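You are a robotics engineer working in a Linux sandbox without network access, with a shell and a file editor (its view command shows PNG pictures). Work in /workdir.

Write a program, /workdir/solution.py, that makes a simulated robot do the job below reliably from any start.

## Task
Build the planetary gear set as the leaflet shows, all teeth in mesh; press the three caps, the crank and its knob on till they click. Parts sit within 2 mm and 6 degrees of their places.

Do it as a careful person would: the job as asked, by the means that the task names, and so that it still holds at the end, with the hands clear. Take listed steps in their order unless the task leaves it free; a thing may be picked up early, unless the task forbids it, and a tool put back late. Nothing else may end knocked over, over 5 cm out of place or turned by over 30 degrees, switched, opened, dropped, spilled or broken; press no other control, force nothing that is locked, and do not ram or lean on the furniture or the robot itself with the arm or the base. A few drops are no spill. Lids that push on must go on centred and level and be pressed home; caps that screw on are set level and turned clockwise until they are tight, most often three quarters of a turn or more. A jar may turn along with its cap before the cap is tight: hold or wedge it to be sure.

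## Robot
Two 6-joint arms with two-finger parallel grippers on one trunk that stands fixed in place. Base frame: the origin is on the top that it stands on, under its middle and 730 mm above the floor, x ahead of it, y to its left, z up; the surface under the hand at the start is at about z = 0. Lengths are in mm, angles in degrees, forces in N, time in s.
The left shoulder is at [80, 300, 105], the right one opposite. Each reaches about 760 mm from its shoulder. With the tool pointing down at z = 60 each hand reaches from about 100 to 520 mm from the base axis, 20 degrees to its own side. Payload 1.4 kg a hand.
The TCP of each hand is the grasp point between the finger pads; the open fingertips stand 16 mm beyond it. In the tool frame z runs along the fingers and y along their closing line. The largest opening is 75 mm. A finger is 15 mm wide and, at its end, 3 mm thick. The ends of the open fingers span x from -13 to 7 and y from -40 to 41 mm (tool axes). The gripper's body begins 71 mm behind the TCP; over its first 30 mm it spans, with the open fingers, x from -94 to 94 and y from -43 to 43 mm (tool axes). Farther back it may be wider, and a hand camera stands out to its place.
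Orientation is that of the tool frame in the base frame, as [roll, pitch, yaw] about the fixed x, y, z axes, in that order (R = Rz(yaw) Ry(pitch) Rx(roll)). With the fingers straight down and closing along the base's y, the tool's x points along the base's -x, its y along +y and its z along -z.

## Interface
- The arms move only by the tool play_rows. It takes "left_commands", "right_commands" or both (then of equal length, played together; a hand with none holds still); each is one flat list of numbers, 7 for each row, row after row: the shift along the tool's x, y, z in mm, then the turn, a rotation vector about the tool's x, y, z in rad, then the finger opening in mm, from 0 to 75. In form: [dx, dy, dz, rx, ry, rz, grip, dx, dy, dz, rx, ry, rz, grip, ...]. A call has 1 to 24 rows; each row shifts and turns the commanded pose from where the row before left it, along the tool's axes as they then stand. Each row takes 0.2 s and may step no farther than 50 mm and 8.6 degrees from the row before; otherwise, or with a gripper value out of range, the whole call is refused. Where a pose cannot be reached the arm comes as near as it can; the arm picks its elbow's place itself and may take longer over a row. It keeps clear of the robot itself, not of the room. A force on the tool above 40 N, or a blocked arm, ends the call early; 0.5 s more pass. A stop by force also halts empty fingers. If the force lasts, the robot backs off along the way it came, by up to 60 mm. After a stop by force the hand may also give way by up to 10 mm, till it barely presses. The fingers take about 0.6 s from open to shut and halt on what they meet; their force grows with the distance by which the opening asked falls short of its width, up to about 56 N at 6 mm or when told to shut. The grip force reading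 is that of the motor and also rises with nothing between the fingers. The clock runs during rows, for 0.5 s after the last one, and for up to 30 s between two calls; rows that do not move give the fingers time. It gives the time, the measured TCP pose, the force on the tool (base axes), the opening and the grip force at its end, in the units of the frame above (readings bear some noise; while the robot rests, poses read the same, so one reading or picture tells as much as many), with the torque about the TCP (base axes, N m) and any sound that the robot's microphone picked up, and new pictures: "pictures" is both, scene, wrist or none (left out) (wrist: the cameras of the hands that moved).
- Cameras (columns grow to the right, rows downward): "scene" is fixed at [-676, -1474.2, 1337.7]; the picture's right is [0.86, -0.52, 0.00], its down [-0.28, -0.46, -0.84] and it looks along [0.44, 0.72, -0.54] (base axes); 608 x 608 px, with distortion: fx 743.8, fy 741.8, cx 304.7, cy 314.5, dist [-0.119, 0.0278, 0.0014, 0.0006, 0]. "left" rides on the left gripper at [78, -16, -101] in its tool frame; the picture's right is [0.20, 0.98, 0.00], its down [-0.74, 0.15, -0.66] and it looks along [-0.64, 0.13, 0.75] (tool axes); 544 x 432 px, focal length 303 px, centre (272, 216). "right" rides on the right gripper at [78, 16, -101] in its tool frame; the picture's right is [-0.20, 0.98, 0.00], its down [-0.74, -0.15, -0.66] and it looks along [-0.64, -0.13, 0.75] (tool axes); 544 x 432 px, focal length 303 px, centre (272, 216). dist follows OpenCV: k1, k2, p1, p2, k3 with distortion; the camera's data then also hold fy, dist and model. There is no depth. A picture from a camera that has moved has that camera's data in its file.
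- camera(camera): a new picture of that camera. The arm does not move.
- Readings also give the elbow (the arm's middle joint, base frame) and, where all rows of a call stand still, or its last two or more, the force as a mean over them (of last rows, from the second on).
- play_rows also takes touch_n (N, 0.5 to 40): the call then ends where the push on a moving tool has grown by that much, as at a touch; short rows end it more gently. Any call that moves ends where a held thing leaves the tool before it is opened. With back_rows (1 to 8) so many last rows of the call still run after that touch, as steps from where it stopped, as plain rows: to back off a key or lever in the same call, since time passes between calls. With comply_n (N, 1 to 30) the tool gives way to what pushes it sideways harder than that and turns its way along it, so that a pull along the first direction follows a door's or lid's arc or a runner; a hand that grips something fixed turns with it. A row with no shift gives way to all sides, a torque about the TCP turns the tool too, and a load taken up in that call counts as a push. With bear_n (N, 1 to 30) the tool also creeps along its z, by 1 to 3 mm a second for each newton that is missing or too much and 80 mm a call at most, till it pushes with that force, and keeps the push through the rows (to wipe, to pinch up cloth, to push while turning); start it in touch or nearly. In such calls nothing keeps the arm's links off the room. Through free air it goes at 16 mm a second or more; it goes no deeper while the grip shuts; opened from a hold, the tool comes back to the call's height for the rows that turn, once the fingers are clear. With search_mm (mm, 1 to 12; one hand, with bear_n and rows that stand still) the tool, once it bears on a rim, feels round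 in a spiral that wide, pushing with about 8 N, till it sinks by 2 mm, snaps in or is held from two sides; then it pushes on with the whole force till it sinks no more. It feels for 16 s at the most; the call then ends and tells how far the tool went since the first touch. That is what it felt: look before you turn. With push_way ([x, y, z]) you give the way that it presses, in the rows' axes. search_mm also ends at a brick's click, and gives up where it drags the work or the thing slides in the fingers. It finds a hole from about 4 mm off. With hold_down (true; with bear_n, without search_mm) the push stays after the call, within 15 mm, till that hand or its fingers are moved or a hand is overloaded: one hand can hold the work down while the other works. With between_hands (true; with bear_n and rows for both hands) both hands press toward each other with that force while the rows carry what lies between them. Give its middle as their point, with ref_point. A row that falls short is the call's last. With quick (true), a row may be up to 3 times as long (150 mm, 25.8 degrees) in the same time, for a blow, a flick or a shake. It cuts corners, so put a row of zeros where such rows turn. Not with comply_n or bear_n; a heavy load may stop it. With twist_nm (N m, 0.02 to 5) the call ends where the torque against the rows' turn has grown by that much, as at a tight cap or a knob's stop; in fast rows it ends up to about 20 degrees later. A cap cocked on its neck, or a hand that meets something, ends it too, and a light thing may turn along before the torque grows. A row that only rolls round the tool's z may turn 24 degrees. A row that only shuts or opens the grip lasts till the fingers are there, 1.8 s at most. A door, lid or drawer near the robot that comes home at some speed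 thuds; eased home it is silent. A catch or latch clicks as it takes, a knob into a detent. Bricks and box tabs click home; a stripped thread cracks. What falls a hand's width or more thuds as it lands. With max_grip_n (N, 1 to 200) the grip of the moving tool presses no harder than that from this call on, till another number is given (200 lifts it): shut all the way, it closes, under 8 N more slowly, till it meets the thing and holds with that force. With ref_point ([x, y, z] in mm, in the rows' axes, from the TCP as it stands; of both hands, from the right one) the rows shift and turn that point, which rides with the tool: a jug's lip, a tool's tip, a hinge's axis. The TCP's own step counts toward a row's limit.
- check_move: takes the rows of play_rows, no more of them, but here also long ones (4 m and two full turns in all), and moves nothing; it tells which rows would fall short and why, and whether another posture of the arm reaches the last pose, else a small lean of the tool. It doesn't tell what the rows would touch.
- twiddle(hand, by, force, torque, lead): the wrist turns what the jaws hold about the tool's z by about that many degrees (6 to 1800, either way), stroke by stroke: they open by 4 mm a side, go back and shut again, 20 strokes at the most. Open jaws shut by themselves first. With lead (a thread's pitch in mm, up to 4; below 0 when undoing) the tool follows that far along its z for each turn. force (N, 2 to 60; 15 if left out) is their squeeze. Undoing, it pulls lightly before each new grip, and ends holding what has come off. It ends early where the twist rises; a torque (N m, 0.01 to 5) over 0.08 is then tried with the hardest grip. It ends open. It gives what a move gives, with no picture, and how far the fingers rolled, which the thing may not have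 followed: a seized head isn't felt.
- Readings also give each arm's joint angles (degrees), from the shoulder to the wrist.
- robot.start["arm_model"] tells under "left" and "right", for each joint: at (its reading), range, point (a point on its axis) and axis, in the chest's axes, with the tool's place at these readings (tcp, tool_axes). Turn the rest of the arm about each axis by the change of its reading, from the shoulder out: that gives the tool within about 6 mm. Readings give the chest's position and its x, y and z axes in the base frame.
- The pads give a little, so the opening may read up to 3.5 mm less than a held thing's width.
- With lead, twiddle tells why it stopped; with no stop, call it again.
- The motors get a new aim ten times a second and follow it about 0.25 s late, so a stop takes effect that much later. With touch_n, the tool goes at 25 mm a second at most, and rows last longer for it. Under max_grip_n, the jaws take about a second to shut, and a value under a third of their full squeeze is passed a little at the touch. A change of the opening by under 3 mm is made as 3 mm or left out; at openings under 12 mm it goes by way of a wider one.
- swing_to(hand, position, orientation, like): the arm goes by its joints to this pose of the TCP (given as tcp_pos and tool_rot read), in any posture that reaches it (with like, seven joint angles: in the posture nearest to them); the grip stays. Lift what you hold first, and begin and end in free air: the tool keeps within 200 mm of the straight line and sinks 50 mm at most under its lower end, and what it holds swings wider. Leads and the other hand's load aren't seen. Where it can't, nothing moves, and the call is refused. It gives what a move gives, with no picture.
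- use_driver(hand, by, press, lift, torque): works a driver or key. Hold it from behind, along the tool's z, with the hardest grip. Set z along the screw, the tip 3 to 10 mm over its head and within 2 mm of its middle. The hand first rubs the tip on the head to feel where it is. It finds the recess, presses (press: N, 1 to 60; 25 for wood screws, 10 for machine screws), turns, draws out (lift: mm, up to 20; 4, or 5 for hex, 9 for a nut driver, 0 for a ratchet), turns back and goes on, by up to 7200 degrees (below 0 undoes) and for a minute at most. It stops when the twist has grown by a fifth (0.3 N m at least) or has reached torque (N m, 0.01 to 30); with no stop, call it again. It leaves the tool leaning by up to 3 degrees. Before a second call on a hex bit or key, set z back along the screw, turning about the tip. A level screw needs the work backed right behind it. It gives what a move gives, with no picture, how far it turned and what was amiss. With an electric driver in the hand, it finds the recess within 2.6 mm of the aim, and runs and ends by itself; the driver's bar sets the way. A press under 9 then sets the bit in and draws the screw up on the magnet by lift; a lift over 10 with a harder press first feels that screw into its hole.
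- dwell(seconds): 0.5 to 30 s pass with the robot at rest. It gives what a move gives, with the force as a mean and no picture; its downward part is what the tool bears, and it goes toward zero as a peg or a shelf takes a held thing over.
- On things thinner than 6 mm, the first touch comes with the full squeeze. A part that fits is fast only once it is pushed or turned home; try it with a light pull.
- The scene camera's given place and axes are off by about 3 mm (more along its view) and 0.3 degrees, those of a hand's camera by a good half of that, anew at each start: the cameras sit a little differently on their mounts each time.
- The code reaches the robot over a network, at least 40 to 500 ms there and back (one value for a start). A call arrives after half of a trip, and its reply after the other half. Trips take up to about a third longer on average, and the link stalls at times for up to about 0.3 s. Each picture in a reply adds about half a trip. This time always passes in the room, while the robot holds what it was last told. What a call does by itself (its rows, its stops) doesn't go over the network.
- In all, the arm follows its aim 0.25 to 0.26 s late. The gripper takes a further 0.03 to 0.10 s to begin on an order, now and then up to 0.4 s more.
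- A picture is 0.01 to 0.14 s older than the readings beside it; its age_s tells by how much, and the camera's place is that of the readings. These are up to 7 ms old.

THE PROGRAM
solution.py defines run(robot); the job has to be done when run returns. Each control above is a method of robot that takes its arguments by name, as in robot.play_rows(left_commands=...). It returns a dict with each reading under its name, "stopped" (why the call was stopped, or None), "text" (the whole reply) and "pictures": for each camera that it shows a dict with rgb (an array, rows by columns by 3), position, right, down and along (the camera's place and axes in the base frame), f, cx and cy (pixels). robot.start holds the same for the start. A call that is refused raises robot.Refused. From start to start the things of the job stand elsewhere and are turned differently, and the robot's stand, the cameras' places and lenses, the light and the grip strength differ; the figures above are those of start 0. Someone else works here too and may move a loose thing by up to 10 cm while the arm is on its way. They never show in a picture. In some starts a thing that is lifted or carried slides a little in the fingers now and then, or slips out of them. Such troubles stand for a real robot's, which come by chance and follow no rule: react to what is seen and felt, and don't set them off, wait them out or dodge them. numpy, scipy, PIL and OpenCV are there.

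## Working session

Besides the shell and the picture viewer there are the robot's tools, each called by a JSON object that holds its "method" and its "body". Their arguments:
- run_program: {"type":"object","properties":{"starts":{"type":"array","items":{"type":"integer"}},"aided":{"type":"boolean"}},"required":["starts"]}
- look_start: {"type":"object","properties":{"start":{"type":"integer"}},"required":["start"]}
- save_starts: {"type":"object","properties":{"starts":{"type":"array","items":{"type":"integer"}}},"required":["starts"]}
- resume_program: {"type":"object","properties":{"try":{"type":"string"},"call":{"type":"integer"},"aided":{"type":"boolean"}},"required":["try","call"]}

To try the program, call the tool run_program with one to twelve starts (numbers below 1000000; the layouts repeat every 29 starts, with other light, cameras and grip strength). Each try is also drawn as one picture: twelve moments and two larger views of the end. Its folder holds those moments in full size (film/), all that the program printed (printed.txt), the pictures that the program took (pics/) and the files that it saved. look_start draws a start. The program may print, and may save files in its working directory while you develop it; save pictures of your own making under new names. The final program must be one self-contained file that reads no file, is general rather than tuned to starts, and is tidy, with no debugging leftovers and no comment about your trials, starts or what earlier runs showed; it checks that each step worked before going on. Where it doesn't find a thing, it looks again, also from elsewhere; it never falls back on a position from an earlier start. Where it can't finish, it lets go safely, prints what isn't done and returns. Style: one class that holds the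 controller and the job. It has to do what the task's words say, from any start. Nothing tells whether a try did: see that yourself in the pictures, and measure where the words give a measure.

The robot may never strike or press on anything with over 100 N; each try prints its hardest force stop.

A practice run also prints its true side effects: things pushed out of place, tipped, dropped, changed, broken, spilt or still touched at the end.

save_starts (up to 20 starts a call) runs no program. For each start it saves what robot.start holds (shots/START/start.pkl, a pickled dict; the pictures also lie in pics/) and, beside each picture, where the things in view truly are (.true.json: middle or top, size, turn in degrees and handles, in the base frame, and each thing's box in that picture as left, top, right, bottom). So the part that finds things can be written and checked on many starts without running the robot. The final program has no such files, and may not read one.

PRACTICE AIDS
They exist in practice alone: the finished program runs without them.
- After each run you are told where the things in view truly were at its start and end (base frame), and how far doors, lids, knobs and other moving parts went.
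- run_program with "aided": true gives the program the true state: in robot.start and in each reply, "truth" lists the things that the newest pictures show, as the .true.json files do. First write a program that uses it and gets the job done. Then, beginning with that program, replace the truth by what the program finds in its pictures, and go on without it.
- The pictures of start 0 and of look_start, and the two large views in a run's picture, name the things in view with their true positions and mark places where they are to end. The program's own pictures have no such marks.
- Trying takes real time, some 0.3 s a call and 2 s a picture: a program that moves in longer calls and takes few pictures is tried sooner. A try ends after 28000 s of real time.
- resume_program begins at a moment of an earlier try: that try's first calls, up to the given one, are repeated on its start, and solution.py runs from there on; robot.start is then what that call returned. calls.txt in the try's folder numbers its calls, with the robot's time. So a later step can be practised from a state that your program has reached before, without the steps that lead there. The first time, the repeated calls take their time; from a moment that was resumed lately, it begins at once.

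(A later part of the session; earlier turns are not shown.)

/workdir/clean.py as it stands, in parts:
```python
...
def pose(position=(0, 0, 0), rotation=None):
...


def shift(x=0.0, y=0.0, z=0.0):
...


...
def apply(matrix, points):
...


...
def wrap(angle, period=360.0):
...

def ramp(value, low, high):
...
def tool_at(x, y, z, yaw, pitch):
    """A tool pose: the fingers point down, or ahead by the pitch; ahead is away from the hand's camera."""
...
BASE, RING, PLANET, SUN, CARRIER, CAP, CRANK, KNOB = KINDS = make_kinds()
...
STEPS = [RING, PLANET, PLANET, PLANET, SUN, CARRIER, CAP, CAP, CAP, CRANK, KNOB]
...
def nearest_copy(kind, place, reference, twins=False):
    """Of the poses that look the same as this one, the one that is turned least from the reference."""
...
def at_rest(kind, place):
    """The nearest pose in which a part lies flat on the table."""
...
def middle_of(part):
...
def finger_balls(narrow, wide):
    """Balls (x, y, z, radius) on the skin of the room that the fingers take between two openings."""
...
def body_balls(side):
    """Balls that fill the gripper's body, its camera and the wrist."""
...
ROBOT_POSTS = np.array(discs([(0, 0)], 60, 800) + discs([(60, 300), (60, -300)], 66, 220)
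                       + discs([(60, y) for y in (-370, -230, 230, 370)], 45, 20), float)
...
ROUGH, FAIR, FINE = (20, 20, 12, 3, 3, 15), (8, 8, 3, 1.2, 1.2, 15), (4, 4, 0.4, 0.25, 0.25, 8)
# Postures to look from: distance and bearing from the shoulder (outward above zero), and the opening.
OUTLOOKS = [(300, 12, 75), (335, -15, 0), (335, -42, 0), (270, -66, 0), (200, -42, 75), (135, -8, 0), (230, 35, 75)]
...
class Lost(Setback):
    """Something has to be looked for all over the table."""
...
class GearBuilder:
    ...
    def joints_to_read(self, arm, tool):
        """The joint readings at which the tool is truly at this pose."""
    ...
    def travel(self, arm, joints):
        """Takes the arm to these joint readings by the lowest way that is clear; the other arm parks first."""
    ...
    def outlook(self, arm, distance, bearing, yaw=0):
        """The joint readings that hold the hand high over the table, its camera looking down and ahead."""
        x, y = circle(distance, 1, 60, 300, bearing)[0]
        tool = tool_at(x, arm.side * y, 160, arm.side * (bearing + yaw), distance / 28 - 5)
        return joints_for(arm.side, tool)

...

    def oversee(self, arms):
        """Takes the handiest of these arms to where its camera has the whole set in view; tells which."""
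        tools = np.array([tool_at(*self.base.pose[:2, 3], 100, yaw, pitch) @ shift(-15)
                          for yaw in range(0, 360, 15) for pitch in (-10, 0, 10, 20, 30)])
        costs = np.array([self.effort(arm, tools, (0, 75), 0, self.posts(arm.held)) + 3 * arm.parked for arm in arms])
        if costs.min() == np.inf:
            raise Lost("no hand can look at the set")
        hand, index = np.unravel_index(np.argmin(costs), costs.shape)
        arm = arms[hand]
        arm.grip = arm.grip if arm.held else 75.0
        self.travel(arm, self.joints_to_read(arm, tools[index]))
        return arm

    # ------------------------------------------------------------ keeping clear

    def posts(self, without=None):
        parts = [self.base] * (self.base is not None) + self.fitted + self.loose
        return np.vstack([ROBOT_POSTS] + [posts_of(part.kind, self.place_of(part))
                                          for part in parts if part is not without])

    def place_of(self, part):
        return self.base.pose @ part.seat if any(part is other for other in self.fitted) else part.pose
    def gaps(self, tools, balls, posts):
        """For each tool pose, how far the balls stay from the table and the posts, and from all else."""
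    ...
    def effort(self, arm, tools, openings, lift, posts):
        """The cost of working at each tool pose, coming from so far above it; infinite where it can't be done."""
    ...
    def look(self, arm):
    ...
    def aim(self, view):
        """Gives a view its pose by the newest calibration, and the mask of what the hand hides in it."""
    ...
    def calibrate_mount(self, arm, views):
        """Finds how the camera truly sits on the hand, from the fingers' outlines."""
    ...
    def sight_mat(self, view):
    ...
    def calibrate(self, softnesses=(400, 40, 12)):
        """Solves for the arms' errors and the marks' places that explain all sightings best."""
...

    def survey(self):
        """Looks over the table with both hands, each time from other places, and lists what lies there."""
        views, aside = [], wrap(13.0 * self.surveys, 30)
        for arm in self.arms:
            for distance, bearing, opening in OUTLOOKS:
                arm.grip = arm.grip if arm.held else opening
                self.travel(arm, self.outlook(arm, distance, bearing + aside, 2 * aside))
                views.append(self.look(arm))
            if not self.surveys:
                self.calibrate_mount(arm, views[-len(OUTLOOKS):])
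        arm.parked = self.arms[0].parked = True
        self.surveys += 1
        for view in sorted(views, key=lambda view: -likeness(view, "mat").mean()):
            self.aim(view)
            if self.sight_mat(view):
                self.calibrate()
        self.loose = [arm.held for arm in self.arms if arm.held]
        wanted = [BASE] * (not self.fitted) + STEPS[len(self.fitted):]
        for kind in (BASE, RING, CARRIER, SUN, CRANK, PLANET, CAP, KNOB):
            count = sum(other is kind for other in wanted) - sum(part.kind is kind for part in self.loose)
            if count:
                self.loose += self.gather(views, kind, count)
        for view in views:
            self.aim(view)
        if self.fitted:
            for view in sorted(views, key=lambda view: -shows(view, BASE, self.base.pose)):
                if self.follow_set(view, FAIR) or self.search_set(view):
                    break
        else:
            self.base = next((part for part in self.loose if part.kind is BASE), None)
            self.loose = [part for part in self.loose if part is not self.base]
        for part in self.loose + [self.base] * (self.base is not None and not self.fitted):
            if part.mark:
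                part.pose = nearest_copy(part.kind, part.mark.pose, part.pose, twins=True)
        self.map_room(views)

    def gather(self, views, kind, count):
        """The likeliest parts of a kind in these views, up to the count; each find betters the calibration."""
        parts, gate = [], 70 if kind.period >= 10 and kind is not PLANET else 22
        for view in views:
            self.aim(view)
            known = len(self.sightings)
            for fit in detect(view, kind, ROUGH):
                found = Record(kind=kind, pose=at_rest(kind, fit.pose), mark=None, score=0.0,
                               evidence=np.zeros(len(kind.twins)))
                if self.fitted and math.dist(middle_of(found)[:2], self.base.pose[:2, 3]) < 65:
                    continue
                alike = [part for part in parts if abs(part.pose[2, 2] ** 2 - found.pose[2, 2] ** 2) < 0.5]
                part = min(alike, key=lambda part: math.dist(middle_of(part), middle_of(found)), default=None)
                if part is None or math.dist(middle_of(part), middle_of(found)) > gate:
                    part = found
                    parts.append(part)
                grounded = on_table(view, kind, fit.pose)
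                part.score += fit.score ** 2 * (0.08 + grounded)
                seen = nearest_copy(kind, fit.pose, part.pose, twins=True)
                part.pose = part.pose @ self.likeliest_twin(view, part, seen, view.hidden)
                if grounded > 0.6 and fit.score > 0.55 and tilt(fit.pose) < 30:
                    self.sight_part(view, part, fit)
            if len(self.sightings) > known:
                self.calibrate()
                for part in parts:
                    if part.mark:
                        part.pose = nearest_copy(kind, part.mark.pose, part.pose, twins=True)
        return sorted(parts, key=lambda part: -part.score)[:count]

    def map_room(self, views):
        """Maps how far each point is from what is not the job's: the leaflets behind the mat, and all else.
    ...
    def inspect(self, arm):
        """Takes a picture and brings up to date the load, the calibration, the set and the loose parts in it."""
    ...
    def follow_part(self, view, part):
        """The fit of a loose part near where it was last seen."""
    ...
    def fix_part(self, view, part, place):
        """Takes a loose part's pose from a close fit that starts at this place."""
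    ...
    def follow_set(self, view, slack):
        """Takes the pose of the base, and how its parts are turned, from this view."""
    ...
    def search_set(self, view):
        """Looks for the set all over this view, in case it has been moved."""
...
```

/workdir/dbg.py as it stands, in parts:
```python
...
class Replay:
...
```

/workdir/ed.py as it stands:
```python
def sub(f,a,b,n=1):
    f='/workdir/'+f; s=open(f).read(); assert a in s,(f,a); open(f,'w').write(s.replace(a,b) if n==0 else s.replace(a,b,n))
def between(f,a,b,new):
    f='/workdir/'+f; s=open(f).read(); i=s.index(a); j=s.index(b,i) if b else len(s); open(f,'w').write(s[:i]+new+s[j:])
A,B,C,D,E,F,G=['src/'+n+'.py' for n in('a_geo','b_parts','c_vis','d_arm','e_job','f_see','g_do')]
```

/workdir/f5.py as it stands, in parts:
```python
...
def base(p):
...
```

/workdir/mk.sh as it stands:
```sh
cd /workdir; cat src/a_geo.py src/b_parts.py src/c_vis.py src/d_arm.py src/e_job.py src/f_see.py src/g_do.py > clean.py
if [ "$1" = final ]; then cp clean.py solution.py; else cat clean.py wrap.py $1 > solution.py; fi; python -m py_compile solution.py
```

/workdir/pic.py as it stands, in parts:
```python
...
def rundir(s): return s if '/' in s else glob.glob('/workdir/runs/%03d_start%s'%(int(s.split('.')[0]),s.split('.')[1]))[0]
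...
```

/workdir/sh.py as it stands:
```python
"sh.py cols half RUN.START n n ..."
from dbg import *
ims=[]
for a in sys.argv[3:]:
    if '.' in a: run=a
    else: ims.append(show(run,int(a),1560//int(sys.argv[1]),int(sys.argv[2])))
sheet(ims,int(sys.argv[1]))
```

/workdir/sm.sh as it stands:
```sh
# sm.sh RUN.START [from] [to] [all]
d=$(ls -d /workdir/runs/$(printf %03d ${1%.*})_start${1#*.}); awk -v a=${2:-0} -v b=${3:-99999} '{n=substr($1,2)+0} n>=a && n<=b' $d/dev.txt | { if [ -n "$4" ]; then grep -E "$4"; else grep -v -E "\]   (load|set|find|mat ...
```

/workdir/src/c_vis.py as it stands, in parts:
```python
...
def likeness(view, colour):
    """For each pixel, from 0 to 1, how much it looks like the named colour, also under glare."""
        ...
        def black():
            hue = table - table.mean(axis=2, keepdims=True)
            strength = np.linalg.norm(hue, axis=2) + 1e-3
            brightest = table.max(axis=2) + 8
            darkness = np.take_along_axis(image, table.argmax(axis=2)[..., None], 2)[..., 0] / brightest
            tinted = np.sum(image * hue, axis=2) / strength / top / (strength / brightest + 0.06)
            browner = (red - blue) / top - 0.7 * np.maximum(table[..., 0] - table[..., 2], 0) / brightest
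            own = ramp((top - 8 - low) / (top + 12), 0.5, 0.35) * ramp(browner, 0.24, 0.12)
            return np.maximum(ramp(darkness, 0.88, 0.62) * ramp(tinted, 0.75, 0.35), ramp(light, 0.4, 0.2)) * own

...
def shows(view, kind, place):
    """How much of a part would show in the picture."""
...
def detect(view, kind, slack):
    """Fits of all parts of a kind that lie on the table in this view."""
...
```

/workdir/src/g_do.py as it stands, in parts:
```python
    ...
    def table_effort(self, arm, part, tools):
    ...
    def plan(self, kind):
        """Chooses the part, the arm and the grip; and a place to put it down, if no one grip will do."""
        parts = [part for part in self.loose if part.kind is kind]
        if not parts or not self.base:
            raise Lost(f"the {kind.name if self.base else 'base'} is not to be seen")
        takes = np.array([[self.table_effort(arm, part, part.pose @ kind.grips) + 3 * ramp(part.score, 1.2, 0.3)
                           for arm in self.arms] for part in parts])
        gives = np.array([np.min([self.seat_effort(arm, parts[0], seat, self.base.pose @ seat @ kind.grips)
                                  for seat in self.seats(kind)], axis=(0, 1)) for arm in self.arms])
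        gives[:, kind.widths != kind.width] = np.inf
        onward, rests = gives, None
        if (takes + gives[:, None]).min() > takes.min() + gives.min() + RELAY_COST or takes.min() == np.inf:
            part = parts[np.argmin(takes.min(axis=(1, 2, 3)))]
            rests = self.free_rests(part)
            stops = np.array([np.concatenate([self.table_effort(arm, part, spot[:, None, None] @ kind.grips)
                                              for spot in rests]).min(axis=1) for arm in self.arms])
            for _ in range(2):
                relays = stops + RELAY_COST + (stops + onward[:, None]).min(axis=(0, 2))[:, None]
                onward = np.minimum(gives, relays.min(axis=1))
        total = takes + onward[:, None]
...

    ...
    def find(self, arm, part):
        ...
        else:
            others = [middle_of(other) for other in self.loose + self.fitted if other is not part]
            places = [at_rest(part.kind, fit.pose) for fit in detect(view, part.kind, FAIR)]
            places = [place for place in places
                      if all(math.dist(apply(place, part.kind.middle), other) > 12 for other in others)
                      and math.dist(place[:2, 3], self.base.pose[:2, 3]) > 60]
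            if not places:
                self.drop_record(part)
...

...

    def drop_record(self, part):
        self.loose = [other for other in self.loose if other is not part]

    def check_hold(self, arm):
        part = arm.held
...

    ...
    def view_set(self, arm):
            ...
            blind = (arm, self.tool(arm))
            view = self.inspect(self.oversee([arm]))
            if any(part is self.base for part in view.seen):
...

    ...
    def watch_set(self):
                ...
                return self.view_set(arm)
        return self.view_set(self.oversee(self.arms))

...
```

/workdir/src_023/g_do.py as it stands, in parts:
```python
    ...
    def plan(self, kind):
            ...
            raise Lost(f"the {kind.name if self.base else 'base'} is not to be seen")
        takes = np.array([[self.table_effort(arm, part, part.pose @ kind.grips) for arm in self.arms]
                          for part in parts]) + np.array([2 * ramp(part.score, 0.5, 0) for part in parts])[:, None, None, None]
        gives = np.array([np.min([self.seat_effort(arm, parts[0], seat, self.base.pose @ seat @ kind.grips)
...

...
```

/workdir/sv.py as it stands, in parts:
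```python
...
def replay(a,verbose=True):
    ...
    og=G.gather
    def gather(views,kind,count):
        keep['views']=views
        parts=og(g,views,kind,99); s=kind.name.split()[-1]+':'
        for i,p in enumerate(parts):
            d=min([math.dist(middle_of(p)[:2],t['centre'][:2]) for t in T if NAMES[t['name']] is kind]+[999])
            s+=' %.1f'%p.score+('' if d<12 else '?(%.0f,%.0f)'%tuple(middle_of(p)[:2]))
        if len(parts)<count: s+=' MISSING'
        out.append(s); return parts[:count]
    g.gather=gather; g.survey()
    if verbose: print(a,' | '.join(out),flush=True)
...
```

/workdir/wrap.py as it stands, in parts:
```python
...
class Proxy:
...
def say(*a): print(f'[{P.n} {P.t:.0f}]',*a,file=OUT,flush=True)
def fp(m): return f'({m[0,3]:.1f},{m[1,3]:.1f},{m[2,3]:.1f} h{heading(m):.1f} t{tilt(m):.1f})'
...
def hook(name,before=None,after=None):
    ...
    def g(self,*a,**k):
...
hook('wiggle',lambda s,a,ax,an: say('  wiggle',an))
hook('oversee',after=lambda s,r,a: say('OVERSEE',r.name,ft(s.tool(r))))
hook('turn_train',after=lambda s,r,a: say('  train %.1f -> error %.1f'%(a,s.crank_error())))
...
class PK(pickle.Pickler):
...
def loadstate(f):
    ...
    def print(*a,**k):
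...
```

View /workdir/v/a.png

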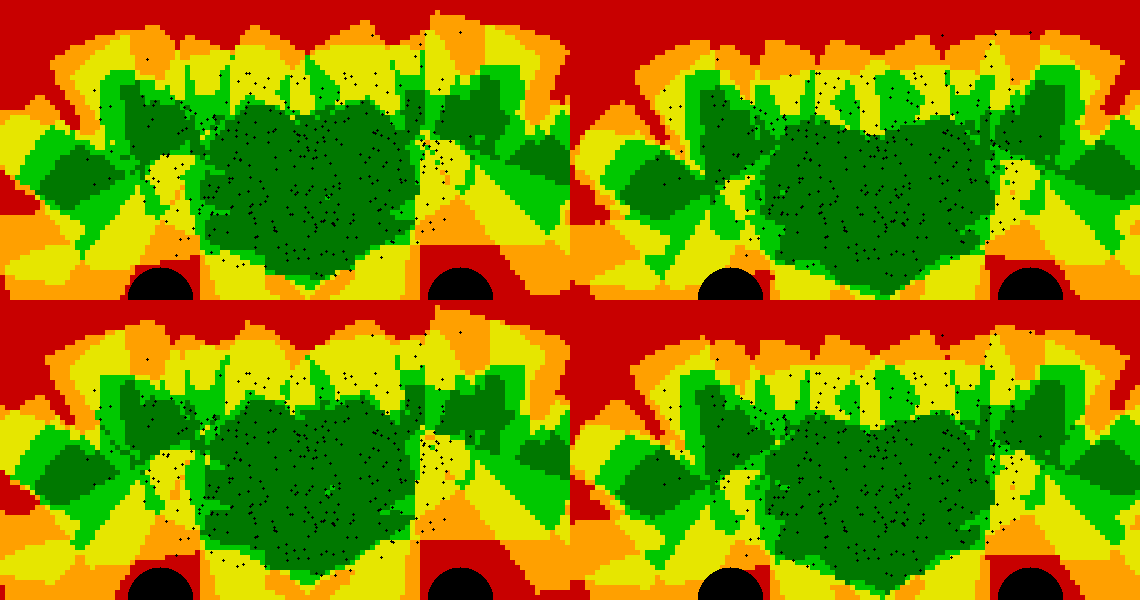

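```bash
cd /workdir && cat > p3.py <<'E'
exec(open('ed.py').read())
between(E,'# Postures to look from','PARKING','''# Postures to look from: distance and bearing from the shoulder (outward above zero), the hand's turn, the opening.
OUTLOOKS = [(300, 12, 0, 75), (335, -15, 0, 0), (335, -42, 0, 0), (270, -66, 0, 0), (200, -42, 0, 75),
            (170, -50, -40, 75), (135, -8, 0, 0), (170, 20, 25, 75), (230, 35, 0, 75)]
''')
sub(E,'tool = tool_at(x, arm.side * y, 160, arm.side','tool = tool_at(x, arm.side * y, min(160, 120 + distance / 5), arm.side')
between(E,'    def oversee','    # ------------------------------------------------------------ keeping clear','''    def oversee(self, arms, part):
        """Takes the handiest of these arms to where its camera has a part in full view; tells which."""
        tools = np.array([tool_at(*middle_of(part)[:2], height, yaw, pitch) @ shift(aside)
                          for height in (100, 135) for aside in (-15, 70)
                          for yaw in range(0, 360, 15) for pitch in (-10, 0, 10, 20, 30)])
        tools = tools[self.gaps(tools, finger_balls(0, 75), self.posts())[1] > 12]
        costs = np.array([self.effort(arm, tools, (0, 75), 0, self.posts(arm.held)) + 3 * arm.parked
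                          + np.linalg.norm(apply(tools.mean(axis=0), np.zeros(3))) * 0
                          + np.linalg.norm(tools[:, :3, 3] - middle_of(part), axis=1) / 10 for arm in arms])
        if not np.isfinite(costs).any():
            raise Lost(f"no hand can have a close look at the {part.kind.name}")
        hand, index = np.unravel_index(np.argmin(costs), costs.shape)
        arm = arms[hand]
        arm.grip = arm.grip if arm.held else 75.0
        self.travel(arm, self.joints_to_read(arm, tools[index]))
        return arm

''')
sub(E,'''                          + np.linalg.norm(apply(tools.mean(axis=0), np.zeros(3))) * 0
''','')
sub(E,'''        tools = tools[self.gaps(tools, finger_balls(0, 75), self.posts())[1] > 12]
''','''        tools = tools[self.gaps(tools, np.vstack([finger_balls(0, 75), body_balls(0)]), ROBOT_POSTS)[1] > 15]
''')
sub(G,'self.oversee([arm])','self.oversee([arm], self.base)')
sub(G,'self.oversee(self.arms)','self.oversee(self.arms, self.base)',0)
between(F,'    def survey','    def gather','''    def survey(self):
        """Looks over the table with both hands and lists what lies there; doubtful finds get a closer look."""
        views, earlier = self.look_around(), [part for part in self.loose if not self.is_held(part)]
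        self.loose, doubtful = [arm.held for arm in self.arms if arm.held], []
        wanted = [BASE] * (not self.fitted) + STEPS[len(self.fitted):]

        def lacking(kind):
            return sum(other is kind for other in wanted) - sum(part.kind is kind for part in self.loose)

        for kind in (BASE, RING, CARRIER, SUN, CRANK, PLANET, CAP, KNOB):
            if lacking(kind):
                found = self.gather(views, kind)
                sure = [part for part in found if part.score > 1 or kind is BASE][:lacking(kind)]
                doubtful += [part for part in earlier if part.kind is kind] + found[len(sure):len(sure) + 4]
                self.loose += sure
        for view in views:
            self.aim(view)
        for part in self.loose + doubtful:
            if part.mark:
                part.pose = nearest_copy(part.kind, part.mark.pose, part.pose, twins=True)
        if self.fitted:
            for view in sorted(views, key=lambda view: -shows(view, BASE, self.base.pose)):
                if self.follow_set(view, FAIR) or self.search_set(view):
                    break
        else:
            self.base = next((part for part in self.loose if part.kind is BASE), self.base)
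            self.drop_record(self.base)
        self.map_room(views)
        for part in doubtful:
            if self.base and part.kind is not BASE and lacking(part.kind) and self.is_clear(part.kind, part.pose):
                self.confirm(part)

    def look_around(self):
        """Views of the whole table, each time from slightly other places."""
        views, aside = [], wrap(-7.0 * self.surveys, 16)
        for arm in self.arms:
            for distance, bearing, yaw, opening in OUTLOOKS:
                arm.grip = arm.grip if arm.held else opening
                self.travel(arm, self.outlook(arm, distance, bearing + aside, yaw - 1.5 * aside))
                views.append(self.look(arm))
            if not self.surveys:
                self.calibrate_mount(arm, views[-len(OUTLOOKS):])
            arm.parked = True
        self.surveys += 1
        for view in sorted(views, key=lambda view: -likeness(view, "mat").mean()):
            self.aim(view)
            if self.sight_mat(view):
                self.calibrate()
        return views

    def is_held(self, part):
        return any(part is arm.held for arm in self.arms)

    def drop_record(self, part):
        self.loose = [other for other in self.loose if other is not part]

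    def is_clear(self, kind, place, but=None):
        """Whether a part found at this pose is not one that is known already."""
        middle = apply(place, kind.middle)[:2]
        known = [part for part in self.loose if part is not but and not self.is_held(part)]
        return (math.dist(middle, self.base.pose[:2, 3]) > 60
                and all(math.dist(middle, middle_of(part)[:2]) > 13 for part in known))

    def confirm(self, part):
        """Has a closer look at a doubtful find, and lists it if it is a part."""
        with suppress(Setback):
            view = self.inspect(self.oversee(self.arms, part))
            fits = [fit for fit in detect(view, part.kind, FAIR) + [self.follow_part(view, part)]
                    if fit and fit.score > 0.66 and math.dist(fit.pose[:3, 3], at_rest(part.kind, fit.pose)[:3, 3]) < 3.5
                    and self.is_clear(part.kind, fit.pose)]
            if fits:
                fit = max(fits, key=lambda fit: fit.score)
                part.pose, part.mark, part.evidence = at_rest(part.kind, fit.pose), None, 0 * part.evidence
                self.fix_part(view, part, fit.pose)
                self.loose.append(part)

''')
between(G,'    def drop_record','    def check_hold','')
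sub(F,'''    def gather(self, views, kind, count):
        """The likeliest parts of a kind in these views, up to the count; each find betters the calibration."""''','''    def gather(self, views, kind):
        """The finds of a kind in these views, the likeliest first; each find betters the calibration."""''')
sub(F,'''        return sorted(parts, key=lambda part: -part.score)[:count]''','''        return sorted(parts, key=lambda part: -part.score)''')
sub(F,'part.score += fit.score ** 2 * (0.08 + grounded)','part.score += fit.score ** 2 * (0.15 + grounded)')
between(G,'            others = [middle_of(other)','            if not places:','''            places = [at_rest(part.kind, fit.pose) for fit in detect(view, part.kind, FAIR)
                      if fit.score > 0.6 and self.is_clear(part.kind, fit.pose, part)]
''')
sub(G,'''        takes = np.array([[self.table_effort(arm, part, part.pose @ kind.grips) + 3 * ramp(part.score, 1.2, 0.3)
                           for arm in self.arms] for part in parts])''','''        takes = np.array([[self.table_effort(arm, part, part.pose @ kind.grips) for arm in self.arms]
                          for part in parts])''')
sub('wrap.py',"hook('oversee',after=lambda s,r,a:","hook('confirm',after=lambda s,r,p: say('CONFIRM',p.kind.name,fp(p.pose),round(p.score,2),any(p is q for q in s.loose)))\nhook('oversee',after=lambda s,r,a,p:")
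sub('sv.py','def gather(views,kind,count):','def gather(views,kind):'); sub('sv.py','og(g,views,kind,99)','og(g,views,kind)')
sub('sv.py',"        if len(parts)<count: s+=' MISSING'\n",''); sub('sv.py','return parts[:count]','return parts')
sub('sv.py','for i,p in enumerate(parts):','for i,p in enumerate(parts[:sum(k is kind for k in STEPS+[BASE])+1]):')
sub('sv.py','d<12','d<25')
sub('sv.py','    g.gather=gather;','''    if len([n for n in rp.files if n<=37])<18: dbg.OUTLOOKS=OUTLOOKS[:7]
    g.confirm=lambda p:0
    g.gather=gather;''')
E
python p3.py && sh mk.sh && (python sv.py 21.3 21.5 21.6 21.7 23.8 23.9 > sv1.txt 2>&1 &  python sv.py 23.10 23.11 23.12 23.13 23.14 23.15 > sv2.txt 2>&1; wait); cat sv1.txt sv2.txt
```

```text
21.3 base: 6.4 | gear: 3.0 | carrier: 6.6 0.1?(563,-18) | gear: 4.0 | crank: 3.7 0.2?(4,-346) | gear: 6.2 4.8 4.6 | cap: 2.9 1.7 1.6 0.5?(653,169) | knob: 2.6 1.0
21.5 base: 6.0 | gear: 1.9 | carrier: 1.7 0.1?(526,-38) | gear: 3.1 | crank: 1.6 0.2?(542,-257) | gear: 3.5 3.5 3.0 | cap: 2.4 2.1 2.1 0.4?(496,252) | knob: 3.4 0.1?(642,-20)
21.6 base: 7.6 | gear: 1.4 0.0?(605,87) | carrier: 1.7 0.0?(588,-113) | gear: 3.6 | crank: 1.5 0.3?(253,-291) | gear: 5.7 2.7 1.7 | cap: 4.6 3.4 2.7 0.5?(488,252) | knob: 3.2 0.2?(619,50)
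21.7 base: 3.0 | gear: 1.9 | carrier: 2.8 0.2?(339,-333) | gear: 2.9 | crank: 2.2 0.3?(322,-302) | gear: 5.9 3.4 3.0 | cap: 3.5?(404,-10) 2.4 1.0 0.5?(618,64) | knob: 5.3 0.2?(638,46)
23.8 base: 6.1 | gear: 2.6 0.0?(612,81) | carrier: 2.6 0.3?(258,-331) | gear: 1.9 | crank: 4.3 0.2?(276,279) | gear: 5.1 3.2 3.1 | cap: 3.0 2.4 0.9 0.4?(613,22) | knob: 3.5 0.7
23.9 base: 8.0 | gear: 1.7 | carrier: 0.9 | gear: 3.5 | crank: 4.5 0.2?(277,-307) | gear: 5.0 4.7 2.5 0.0?(562,601) | cap: 3.6 3.1 0.4 0.3?(498,-269) | knob: 3.6 0.9
23.10 base: 6.7 0.2?(548,-756) | gear: 3.8 | carrier: 1.6?(113,171) 0.1?(705,165) | gear: 2.5 | crank: 2.6 0.2?(671,-345) | gear: 5.2 3.4 2.7 | cap: 4.2 3.6 2.2 0.9 | knob: 3.5 1.1
23.11 base: 5.6 0.3?(575,-356) | gear: 3.0 | carrier: 2.6 0.2?(434,-177) | gear: 3.7 | crank: 4.2 0.4?(448,-119) | gear: 8.3 3.0 2.2 | cap: 3.1 1.5 1.1 0.5?(490,-130) | knob: 7.3 0.2?(682,229)
23.12 base: 8.2 | gear: 2.6 | carrier: 3.0 | gear: 1.8 | crank: 3.5 0.2?(301,326) | gear: 5.4 4.4 2.5 | cap: 3.7 2.5 2.1 0.3?(751,-37) | knob: 3.3 1.0
23.13 base: 3.9 | gear: 1.2 | carrier: 1.5?(275,521) | gear: 3.7 | crank: 1.6 0.3?(542,459) | gear: 7.5 5.2 4.5 | cap: 2.6 1.5?(204,456) 0.6 0.5?(676,351) | knob: 3.0 0.2?(683,338)
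23.14 base: 6.7 | gear: 2.7 | carrier: 2.0 0.6?(248,-282) | gear: 3.5 | crank: 4.3 0.4?(236,-243) | gear: 4.7 4.6 1.5 | cap: 3.1 2.8 0.7 0.6?(578,112) | knob: 3.4?(281,-156) 0.2?(592,125)
23.15 base: 4.2 0.1?(637,-590) | gear: 1.2 | carrier: 3.3 0.7?(580,34) | gear: 3.6 | crank: 5.0 0.7?(437,-128) | gear: 5.0 4.6 4.5?(360,-128) | cap: 2.9 2.8 2.1 0.5?(668,213) | knob: 4.7 0.9
```

```bash
cd /workdir && cat > p4.py <<'E'
exec(open('ed.py').read())
between(C,'            browner =','            return np.maximum(ramp(darkness','''            on_wood = ramp((table[..., 0] - table[..., 2]) / brightest, 0.04, 0.1)
            own = (ramp((top - 8 - low) / (top + 12), 0.5, 0.35)
                   * np.maximum(on_wood, ramp((red - blue) / top, 0.22, 0.1)))
''')
sub(F,'''        return sorted(parts, key=lambda part: -part.score)''','''        parts.sort(key=lambda part: -part.score)
        return [part for rank, part in enumerate(parts)
                if all(math.dist(middle_of(part), middle_of(better)) > 13 for better in parts[:rank])]''')
E
python p4.py && sh mk.sh && (python sv.py 23.8 23.9 > sv1.txt 2>&1 &  python sv.py 23.13 23.14 > sv2.txt 2>&1; wait); cat sv1.txt sv2.txt; cat > k7.py <<'E'
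import dbg
from dbg import *
for run,st,kind in(('23.13',396,CRANK),('23.11',627,KNOB)):
    r=rundir(run); dbg.P=Proxy(Replay(r,st)); dbg.OUT=sys.stdout; g=loadstate(f'{r}/state{st}.pkl'); t=time.time()
    p,arm,grip,w,rest=g.plan(kind); print(time.time()-t,g.table_effort(arm,p,(p.pose@grip)[None]))
    if rest is not None:
        p.pose=rest; g.plan(kind)
E
python k7.py
```

```text
23.8 base: 6.1 | gear: 2.6 0.0?(612,81) | carrier: 2.6 0.3?(258,-331) | gear: 1.9 | crank: 4.3 0.2?(276,279) | gear: 5.1 3.2 3.1 | cap: 3.0 2.4 1.4 0.3?(613,22) | knob: 3.5 0.2?(623,44)
23.9 base: 8.0 | gear: 1.7 | carrier: 0.9 | gear: 3.5 | crank: 4.5 0.2?(277,-307) | gear: 5.0 4.7 2.5 0.0?(562,601) | cap: 3.6 3.0 1.1 0.3?(499,-269) | knob: 3.6 0.2?(626,58)
23.13 base: 3.9 | gear: 1.2 | carrier: 1.5?(275,521) | gear: 3.7 | crank: 1.6 0.3?(542,459) | gear: 7.5 5.2 4.5 | cap: 2.6 1.5?(204,456) 1.1 0.5?(676,351) | knob: 3.0 0.2?(683,338)
23.14 base: 6.7 | gear: 2.7 | carrier: 2.0 0.6?(248,-282) | gear: 3.5 | crank: 4.3 0.4?(236,-243) | gear: 4.7 4.6 1.5 | cap: 3.1 2.8 0.7 0.6?(577,112) | knob: 3.4?(281,-156) 0.2?(592,125)
[0 0] PLAN crank (147.0,285.6,0.0 h-77.1 t0.0) left (158,251,27 yaw43 pitch-20) PIN rest (284.0,42.4,0.0 h102.9 t0.0) cpu 4
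2.764112949371338 [2.14]
[0 0] PLAN crank (284.0,42.4,0.0 h102.9 t0.0) left (284,44,18 yaw-87 pitch-0)  rest None cpu 4
[0 0] PLAN crank knob (483.3,19.9,7.5 h-18.4 t90.0) left (492,17,17 yaw-18 pitch20)  rest (327.5,6.6,7.5 h-138.4 t90.0) cpu 5
1.627737045288086 [1.83]
[0 0] PLAN crank knob (327.5,6.6,7.5 h-138.4 t90.0) left (312,-7,16 yaw42 pitch30)  rest None cpu 7
```

{"method": "run_program", "body": {"starts": [13,11]}}

```text
start 13: the program ran to its end; ended at 943 s after 562 calls; force stops 0; side effects: none; picture: runs/025_start13/film.png
truly, at the start (base frame, mm): gear base middle [399.0, 256.0, 18.0], turned 174.0 degrees; ring gear middle [422.0, 420.0, 6.0], turned -107.0 degrees; planet gear middle [377.0, 23.0, 6.0], turned -128.0 degrees; planet gear middle [225.0, -5.0, 6.0], turned -155.0 degrees; planet gear middle [248.0, 156.0, 6.0], turned 118.0 degrees; sun gear middle [283.0, 94.0, 21.0], turned 114.0 degrees; pin cap middle [202.0, 191.0, 6.0], turned -89.0 degrees; pin cap middle [218.0, 288.0, 6.0], turned -142.0 degrees; crank arm middle [150.0, 267.0, 9.0], turned -77.0 degrees; crank knob middle [497.0, 143.0, 7.0], turned 27.0 degrees; vise pedestal middle [420.0, -320.0, 16.0], turned -90.0 degrees; jaw shaft middle [305.0, -330.0, 24.0], turned 90.0 degrees; brass sleeve middle [400.0, -175.0, 18.0], turned -82.0 degrees; knurled nut middle [320.0, -200.0, 7.0], turned 90.0 degrees; square stem middle [485.0, -130.0, 60.0], turned -90.0 degrees; vise head middle [390.0, -105.0, 23.0], turned -98.0 degrees
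truly, at the end (base frame, mm): gear base middle [399.0, 259.0, 18.0], turned 174.0 degrees; ring gear middle [399.0, 259.0, 15.0], turned 45.0 degrees; planet gear middle [396.0, 228.0, 15.0], turned 72.0 degrees; planet gear middle [426.0, 271.0, 15.0], turned 161.0 degrees; planet gear middle [374.0, 276.0, 15.0], turned 42.0 degrees; sun gear middle [399.0, 259.0, 30.0], turned -7.0 degrees; planet carrier middle [405.0, 261.0, 25.0], turned -67.0 degrees; pin cap middle [426.0, 271.0, 36.0], turned 2.0 degrees; pin cap middle [395.0, 229.0, 36.0], turned 166.0 degrees; pin cap middle [374.0, 276.0, 36.0], turned -176.0 degrees; crank arm middle [381.0, 261.0, 52.0], turned 174.0 degrees; crank knob middle [361.0, 263.0, 63.0], turned 127.0 degrees; jaw shaft middle [305.0, -330.0, 24.0], turned 90.0 degrees; bobbin rest middle [322.0, -518.0, 23.0], turned -93.0 degrees; vise pedestal middle [420.0, -320.0, 16.0], turned -90.0 degrees; sight screen middle [447.0, -539.0, 33.0], turned -86.0 degrees
The gear set is built.

start 11: the program ran to its end; ended at 588 s after 512 calls; force stops 0; side effects: none; picture: runs/025_start11/film.png
truly, at the start (base frame, mm): gear base middle [415.0, 144.0, 18.0], turned -93.0 degrees; ring gear middle [407.0, 323.0, 6.0], turned -136.0 degrees; planet gear middle [198.0, -10.0, 6.0], turned 156.0 degrees; planet gear middle [113.0, -13.0, 6.0], turned 165.0 degrees; planet gear middle [408.0, -25.0, 6.0], turned 15.0 degrees; sun gear middle [346.0, -13.0, 21.0], turned 48.0 degrees; planet carrier middle [278.0, 188.0, 4.0], turned -88.0 degrees; pin cap middle [184.0, 244.0, 6.0], turned 10.0 degrees; pin cap middle [456.0, 49.0, 6.0], turned 113.0 degrees; pin cap middle [298.0, 304.0, 6.0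], turned 51.0 degrees; crank arm middle [205.0, 72.0, 9.0], turned -104.0 degrees; crank knob middle [494.0, 25.0, 7.0], turned 162.0 degrees; brass sleeve middle [400.0, -275.0, 18.0], turned -82.0 degrees; vise head middle [390.0, -205.0, 23.0], turned -98.0 degrees; knurled nut middle [320.0, -300.0, 7.0], turned 90.0 degrees; vise pedestal middle [420.0, -420.0, 16.0], turned -90.0 degrees
truly, at the end (base frame, mm): gear base middle [367.0, 298.0, 18.0], turned -95.0 degrees; ring gear middle [367.0, 297.0, 15.0], turned -4.0 degrees; planet gear middle [397.0, 295.0, 15.0], turned 133.0 degrees; planet gear middle [355.0, 325.0, 15.0], turned -165.0 degrees; planet gear middle [350.0, 273.0, 15.0], turned 44.0 degrees; sun gear middle [367.0, 298.0, 30.0], turned -130.0 degrees; planet carrier middle [363.0, 293.0, 25.0], turned 145.0 degrees; pin cap middle [184.0, 244.0, 6.0], turned 10.0 degrees; pin cap middle [397.0, 295.0, 36.0], turned 114.0 degrees; pin cap middle [340.0, 251.0, 27.0], turned -24.0 degrees; crank arm middle [205.0, 72.0, 9.0], turned -104.0 degrees; crank knob middle [494.0, 25.0, 7.0], turned 162.0 degrees; jaw shaft middle [305.0, -430.0, 24.0], turned 90.0 degrees; knurled nut middle [320.0, -300.0, 7.0], turned 90.0 degrees; vise pedestal middle [420.0, -420.0, 16.0], turned -90.0 degrees; bobbin rest middle [322.0, -618.0, 23.0], turned -93.0 degrees
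Setback: the pin cap did not go on.
Setback: the pin cap cannot be put down there.
Setback: the pin cap cannot be put down there.
Setback: the pin cap cannot be put down there.
Setback: the pin cap cannot be put down there.
Setback: the pin cap cannot be put down there.
Setback: the pin cap cannot be put down there.
Setback: the pin cap cannot be put down there.
Setback: the pin cap cannot be put down there.
Setback: the pin cap cannot be put down there.
Setback: the pin cap cannot be put down there.
Setback: the pin cap cannot be put down there.
Setback: the pin cap cannot be put down there.
Setback: the pin cap cannot be put down there.
Setback: the pin cap cannot be put down there.
Setback: the pin cap cannot be put down there.
Setback: the pin cap cannot be put down there.
Not done: pin cap, pin cap, crank, crank knob.
```

```bash
cd /workdir; W=130 sh sm.sh 25.13 400 | tail -32; echo; W=150 sh sm.sh 25.11 0 9999 . | awk '/PLAN pin cap|PLAN cap/{n++} n>=2' | grep -v "cannot be put" | head -60
```

```text
[403 688] PLAN crank (284.1,42.0 h103.2) left (284,43,18 yaw-87 pitch-0) 
[433 732]   lined (0.0,0.0,42.0 h119.9) (398,258,69 yaw-47 pitch2) [-0.15  0.05  9.5   0.12 -0.06 -0.12]
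[436 736]   lowered 2.9 [-0.29 -0.06  2.88  0.05  0.15 -0.02]
[440 744]   press 20 F [-0.68, -0.21, 18.07] peak [ 1.1 -0.5 -3.4] after [ 0.4 -0.4 -0.6  0.4 -0.2 -0.1] 
[441 748]       [] 14 z 56.2 F [2.0, 0.1, 27.1] o 18.7  heard: snap
[443 751]   press 28 F [1.03, -0.07, 27.41] peak [-1.4 -0.6 -5.2] after [ 0.1 -0.1 -1.5  0.1 -0.1  0. ] SNAP
[446 754] SEAT crank 0.6 True
[446 754] PLAN crank knob (504.9,143.5,7.5 h-154.6 t90.0) left (486,135,16 yaw25 pitch30) 
[489 822]   lined (-20.0,32.1,51.0 h-103.9) (367,286,83 yaw102 pitch-58) [-0.14 -0.19 11.56 -0.03  0.06  0.08]
[491 825]   lowered 7.1 [-0.02 -0.68  7.14 -0.39 -0.15  0.24]
[494 830]   lowered 7.1 [ 0.71  0.19  7.1  -0.12  0.03 -0.02]
[501 840]   lowered 0.9 [ 0.49 -0.    0.94  0.04 -0.18 -0.1 ]
[505 847]   press 20 F [-1.49, -0.36, 20.03] peak [-4.1  2.  -7.3] after [-3.2  1.2 -0.5 -0.   0.4 -0.2] 
[508 854]   press 28 F [-1.58, -1.24, 27.53] peak [-2.7  1.5 -8.4] after [ 0.7  0.8 -0.3  0.  -0.1  0.1] 
[511 862] OVERSEE left (407,268,99 yaw60 pitch-10)
[512 862] SEAT crank knob 0.2 False
[512 862] PRESS_ON crank knob 0.152206303405405
[535 899]       [] 14 z 78.7 F [0.7, 0.1, 26.9] o 0.0  heard: snap
[537 902]   press 28 F [0.14, 0.27, 27.09] peak [-4.1  1.1 -7.8] after [-0.5  1.6 -0.5  0.4  0.2 -0.4] SNAP
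[539 904] SEAT crank knob -1.4 True
[540 904] TURN 28.8
[557 932]   train 29.7 -> error 0.2
[560 936]   turned 0.0
[562] >> The set is built.
[562 943] END

[328 414] PLAN pin cap (295.1,305.1 h2.1) left (294,305,18 yaw2 pitch-0) 
[330 420]   mat [-0.08 -0.07 -0.01 -0.09]
[330 420]   find (295.0,304.1 h2.1) moved 1.0 
[335 425]   mat [ 0.18 -0.13 -0.03 -0.03]
[335 425]   find (295.3,304.5 h2.1) moved 0.5 
[338 427]   mat [ 0.03 -0.21 -0.07 -0.05]
[338 427]   find (295.4,304.9 h2.1) moved 0.5 
[341 430]   load [ 0.07  0.15  0.51 -0.02  0.13 -0.04] 1.00/18  
[341 430]   mat [ 0.3  -0.01  0.09  0.06]
[344 438]   load [-0.07  0.01  0.03  0.03 -0.09 -0.14] 1.00/18  
[344 438]   mat [ 0.24  0.17  0.09 -0.24]
[344 438]   set (408.3,140.3,0.3 h-2.7 t0.2) 0.97/77 0.82/316 0.79/92 0.80/71 0.77/88 0.91/20 0.79/177 0.99/71 [141.3, -9.8, 48.0, 50.1, -124.5, -119.
[349 442]   load [ 7.02 -0.2  -7.94  0.05 -2.07 -0.29] 0.70/16 SLID 
[349 442]   mat [ 0.02  0.14  0.06 -0.08]
[349 442]   set (408.8,141.3,0.1 h-2.7 t0.2) 0.97/71 0.86/322 0.70/78 0.95/60 0.75/79 0.87/20 0.84/157 0.96/69 [141.4, -9.5, 48.1, 50.0, -124.5, -119.
[364 454]   load [-0.15 -0.62  0.11 -0.1  -0.23 -2.15] 0.58/11  
[364 454]   mat [-0.8   0.02  0.33 -0.05]
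[364 454]   set (407.7,140.6,-0.8 h-2.5 t0.3) 0.95/62 0.87/316 0.83/95 0.84/59 0.72/84 1.00/21 0.81/153 0.88/63 [141.4, -9.7, 47.9, 50.4, -124.5, -119
[379 466]   load [ 0.05  0.21 -0.02  0.    0.13  0.49] 0.80/16  
[379 466]   mat [-1.83  0.1   0.45 -0.15]
[379 466]   set (406.9,140.2,-1.7 h-2.8 t0.4) 0.98/57 0.89/313 0.87/90 0.87/59 0.77/85 0.88/23 0.83/158 0.58/42 [141.5, -9.5, 48.3, 50.5, -124.8, -119
[394 478]   load [ 0.4  -0.28 -0.23 -0.08  0.58 -0.12] 0.80/16  
[394 478]   mat [-2.25  0.14  0.6  -0.1 ]
[394 478]   set (406.7,140.8,-2.0 h-2.9 t0.5) 0.78/42 0.86/302 0.84/85 0.87/60 0.70/76 0.88/23 0.78/157 0.50/36 [141.6, -9.3, 48.4, 50.4, -123.8, -119
[408 490]   lined (-15.0,-26.0,29.7 h-135.0) (389,111,49 yaw-140 pitch-2) [ 1.86 -0.33 11.75  0.   -0.56 -0.03]
[409 491]   lowered 11.7 [ 1.96 -0.34 11.75 -0.07 -0.62 -0.03]
[425 504]   lowered 9.4 [ 0.53 -0.68  9.38 -0.26 -0.12 -0.03]
[443 519]   lowered 6.4 [ 1.19  0.07  6.43 -0.06 -0.49 -0.23]
[460 534]   lowered 6.0 [ 0.45 -0.76  6.02 -0.13 -0.42  0.07]
[473 545]   lowered 5.5 [-1.32 -0.84  5.49 -0.26 -0.27 -0.03]
[490 560]   lowered 5.5 [-1.07 -1.28  5.46 -0.31  0.09 -0.03]
[507 575]   lowered 5.5 [ 1.    0.25  5.54 -0.07 -0.63 -0.04]
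[509] >> Setback: the pin cap did not go on.
[512] >> Not done: pin cap, pin cap, crank, crank knob.
[512 588] END
```

View /workdir/runs/025_start11/film.png

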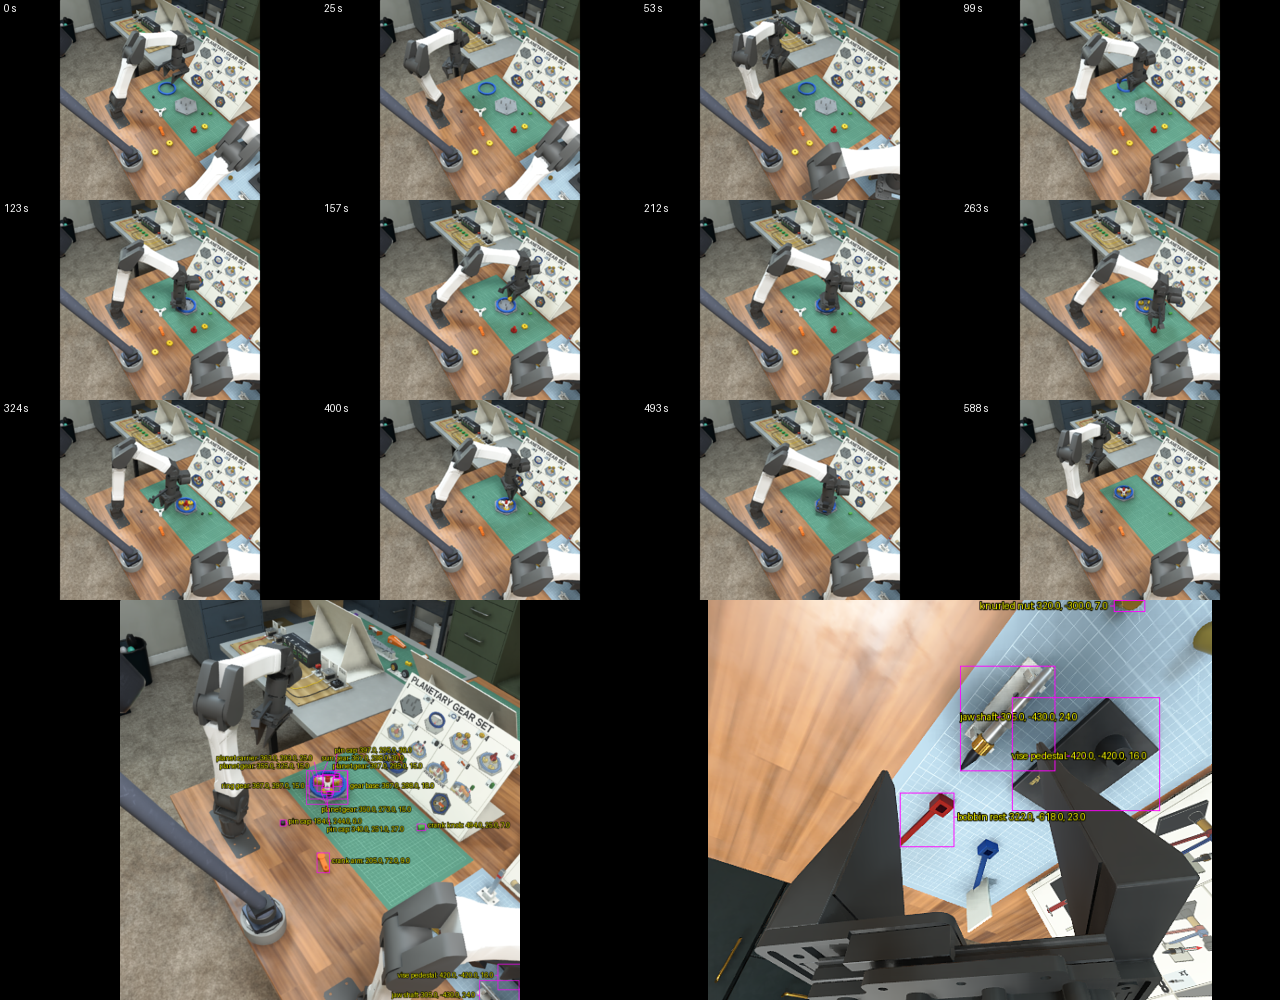

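```bash
cd /workdir && python sh.py 4 50 25.11 341 344 349 364; python tr.py 25.11 507 512; tail -8 runs/025_start11/calls.txt
```

```text
== 25.11
507 2 cmd [-0.1 -0.0 -2.6] tip [0.0 0.0 0.0] rot [0.0 0.0 0.0] F [1.3, -0.3, 26.6]
508 1 cmd [1.6 0.5 3.7] tip [0.7 0.8 1.5] rot [ 0.5 -0.4  0.0] F [0.3, -1.1, 25.7]
509 4 cmd [ 1.2  0.3 29.9] tip [2.3 0.9 6.6] rot [ 0.9  0.9 -0.5] F [1.2, 0.2, 12.6]
510 1 cmd [0.0 0.0 0.0] tip [1.4 0.1 6.7] rot [ 1.1  1.6 -0.5] F [2.6, -1.5, 12.3]
511 24 cmd [-235.2   63.1  121.1] tip [-89.7 260.9  55.6] rot [ 13.1   6.3 108.4] F [-2.5, -0.8, -0.8]
512 12 cmd [-94.2  -1.4  44.9] tip [-162.2  323.3  103.3] rot [ 16.9  -5.5 172.0] F [1.1, 0.6, 0.1]
505 572.5 s play_rows
506 573.7 s play_rows
507 574.7 s play_rows
508 575.5 s play_rows
509 576.8 s play_rows
510 579.0 s play_rows
511 584.5 s play_rows
512 587.5 s play_rows
```

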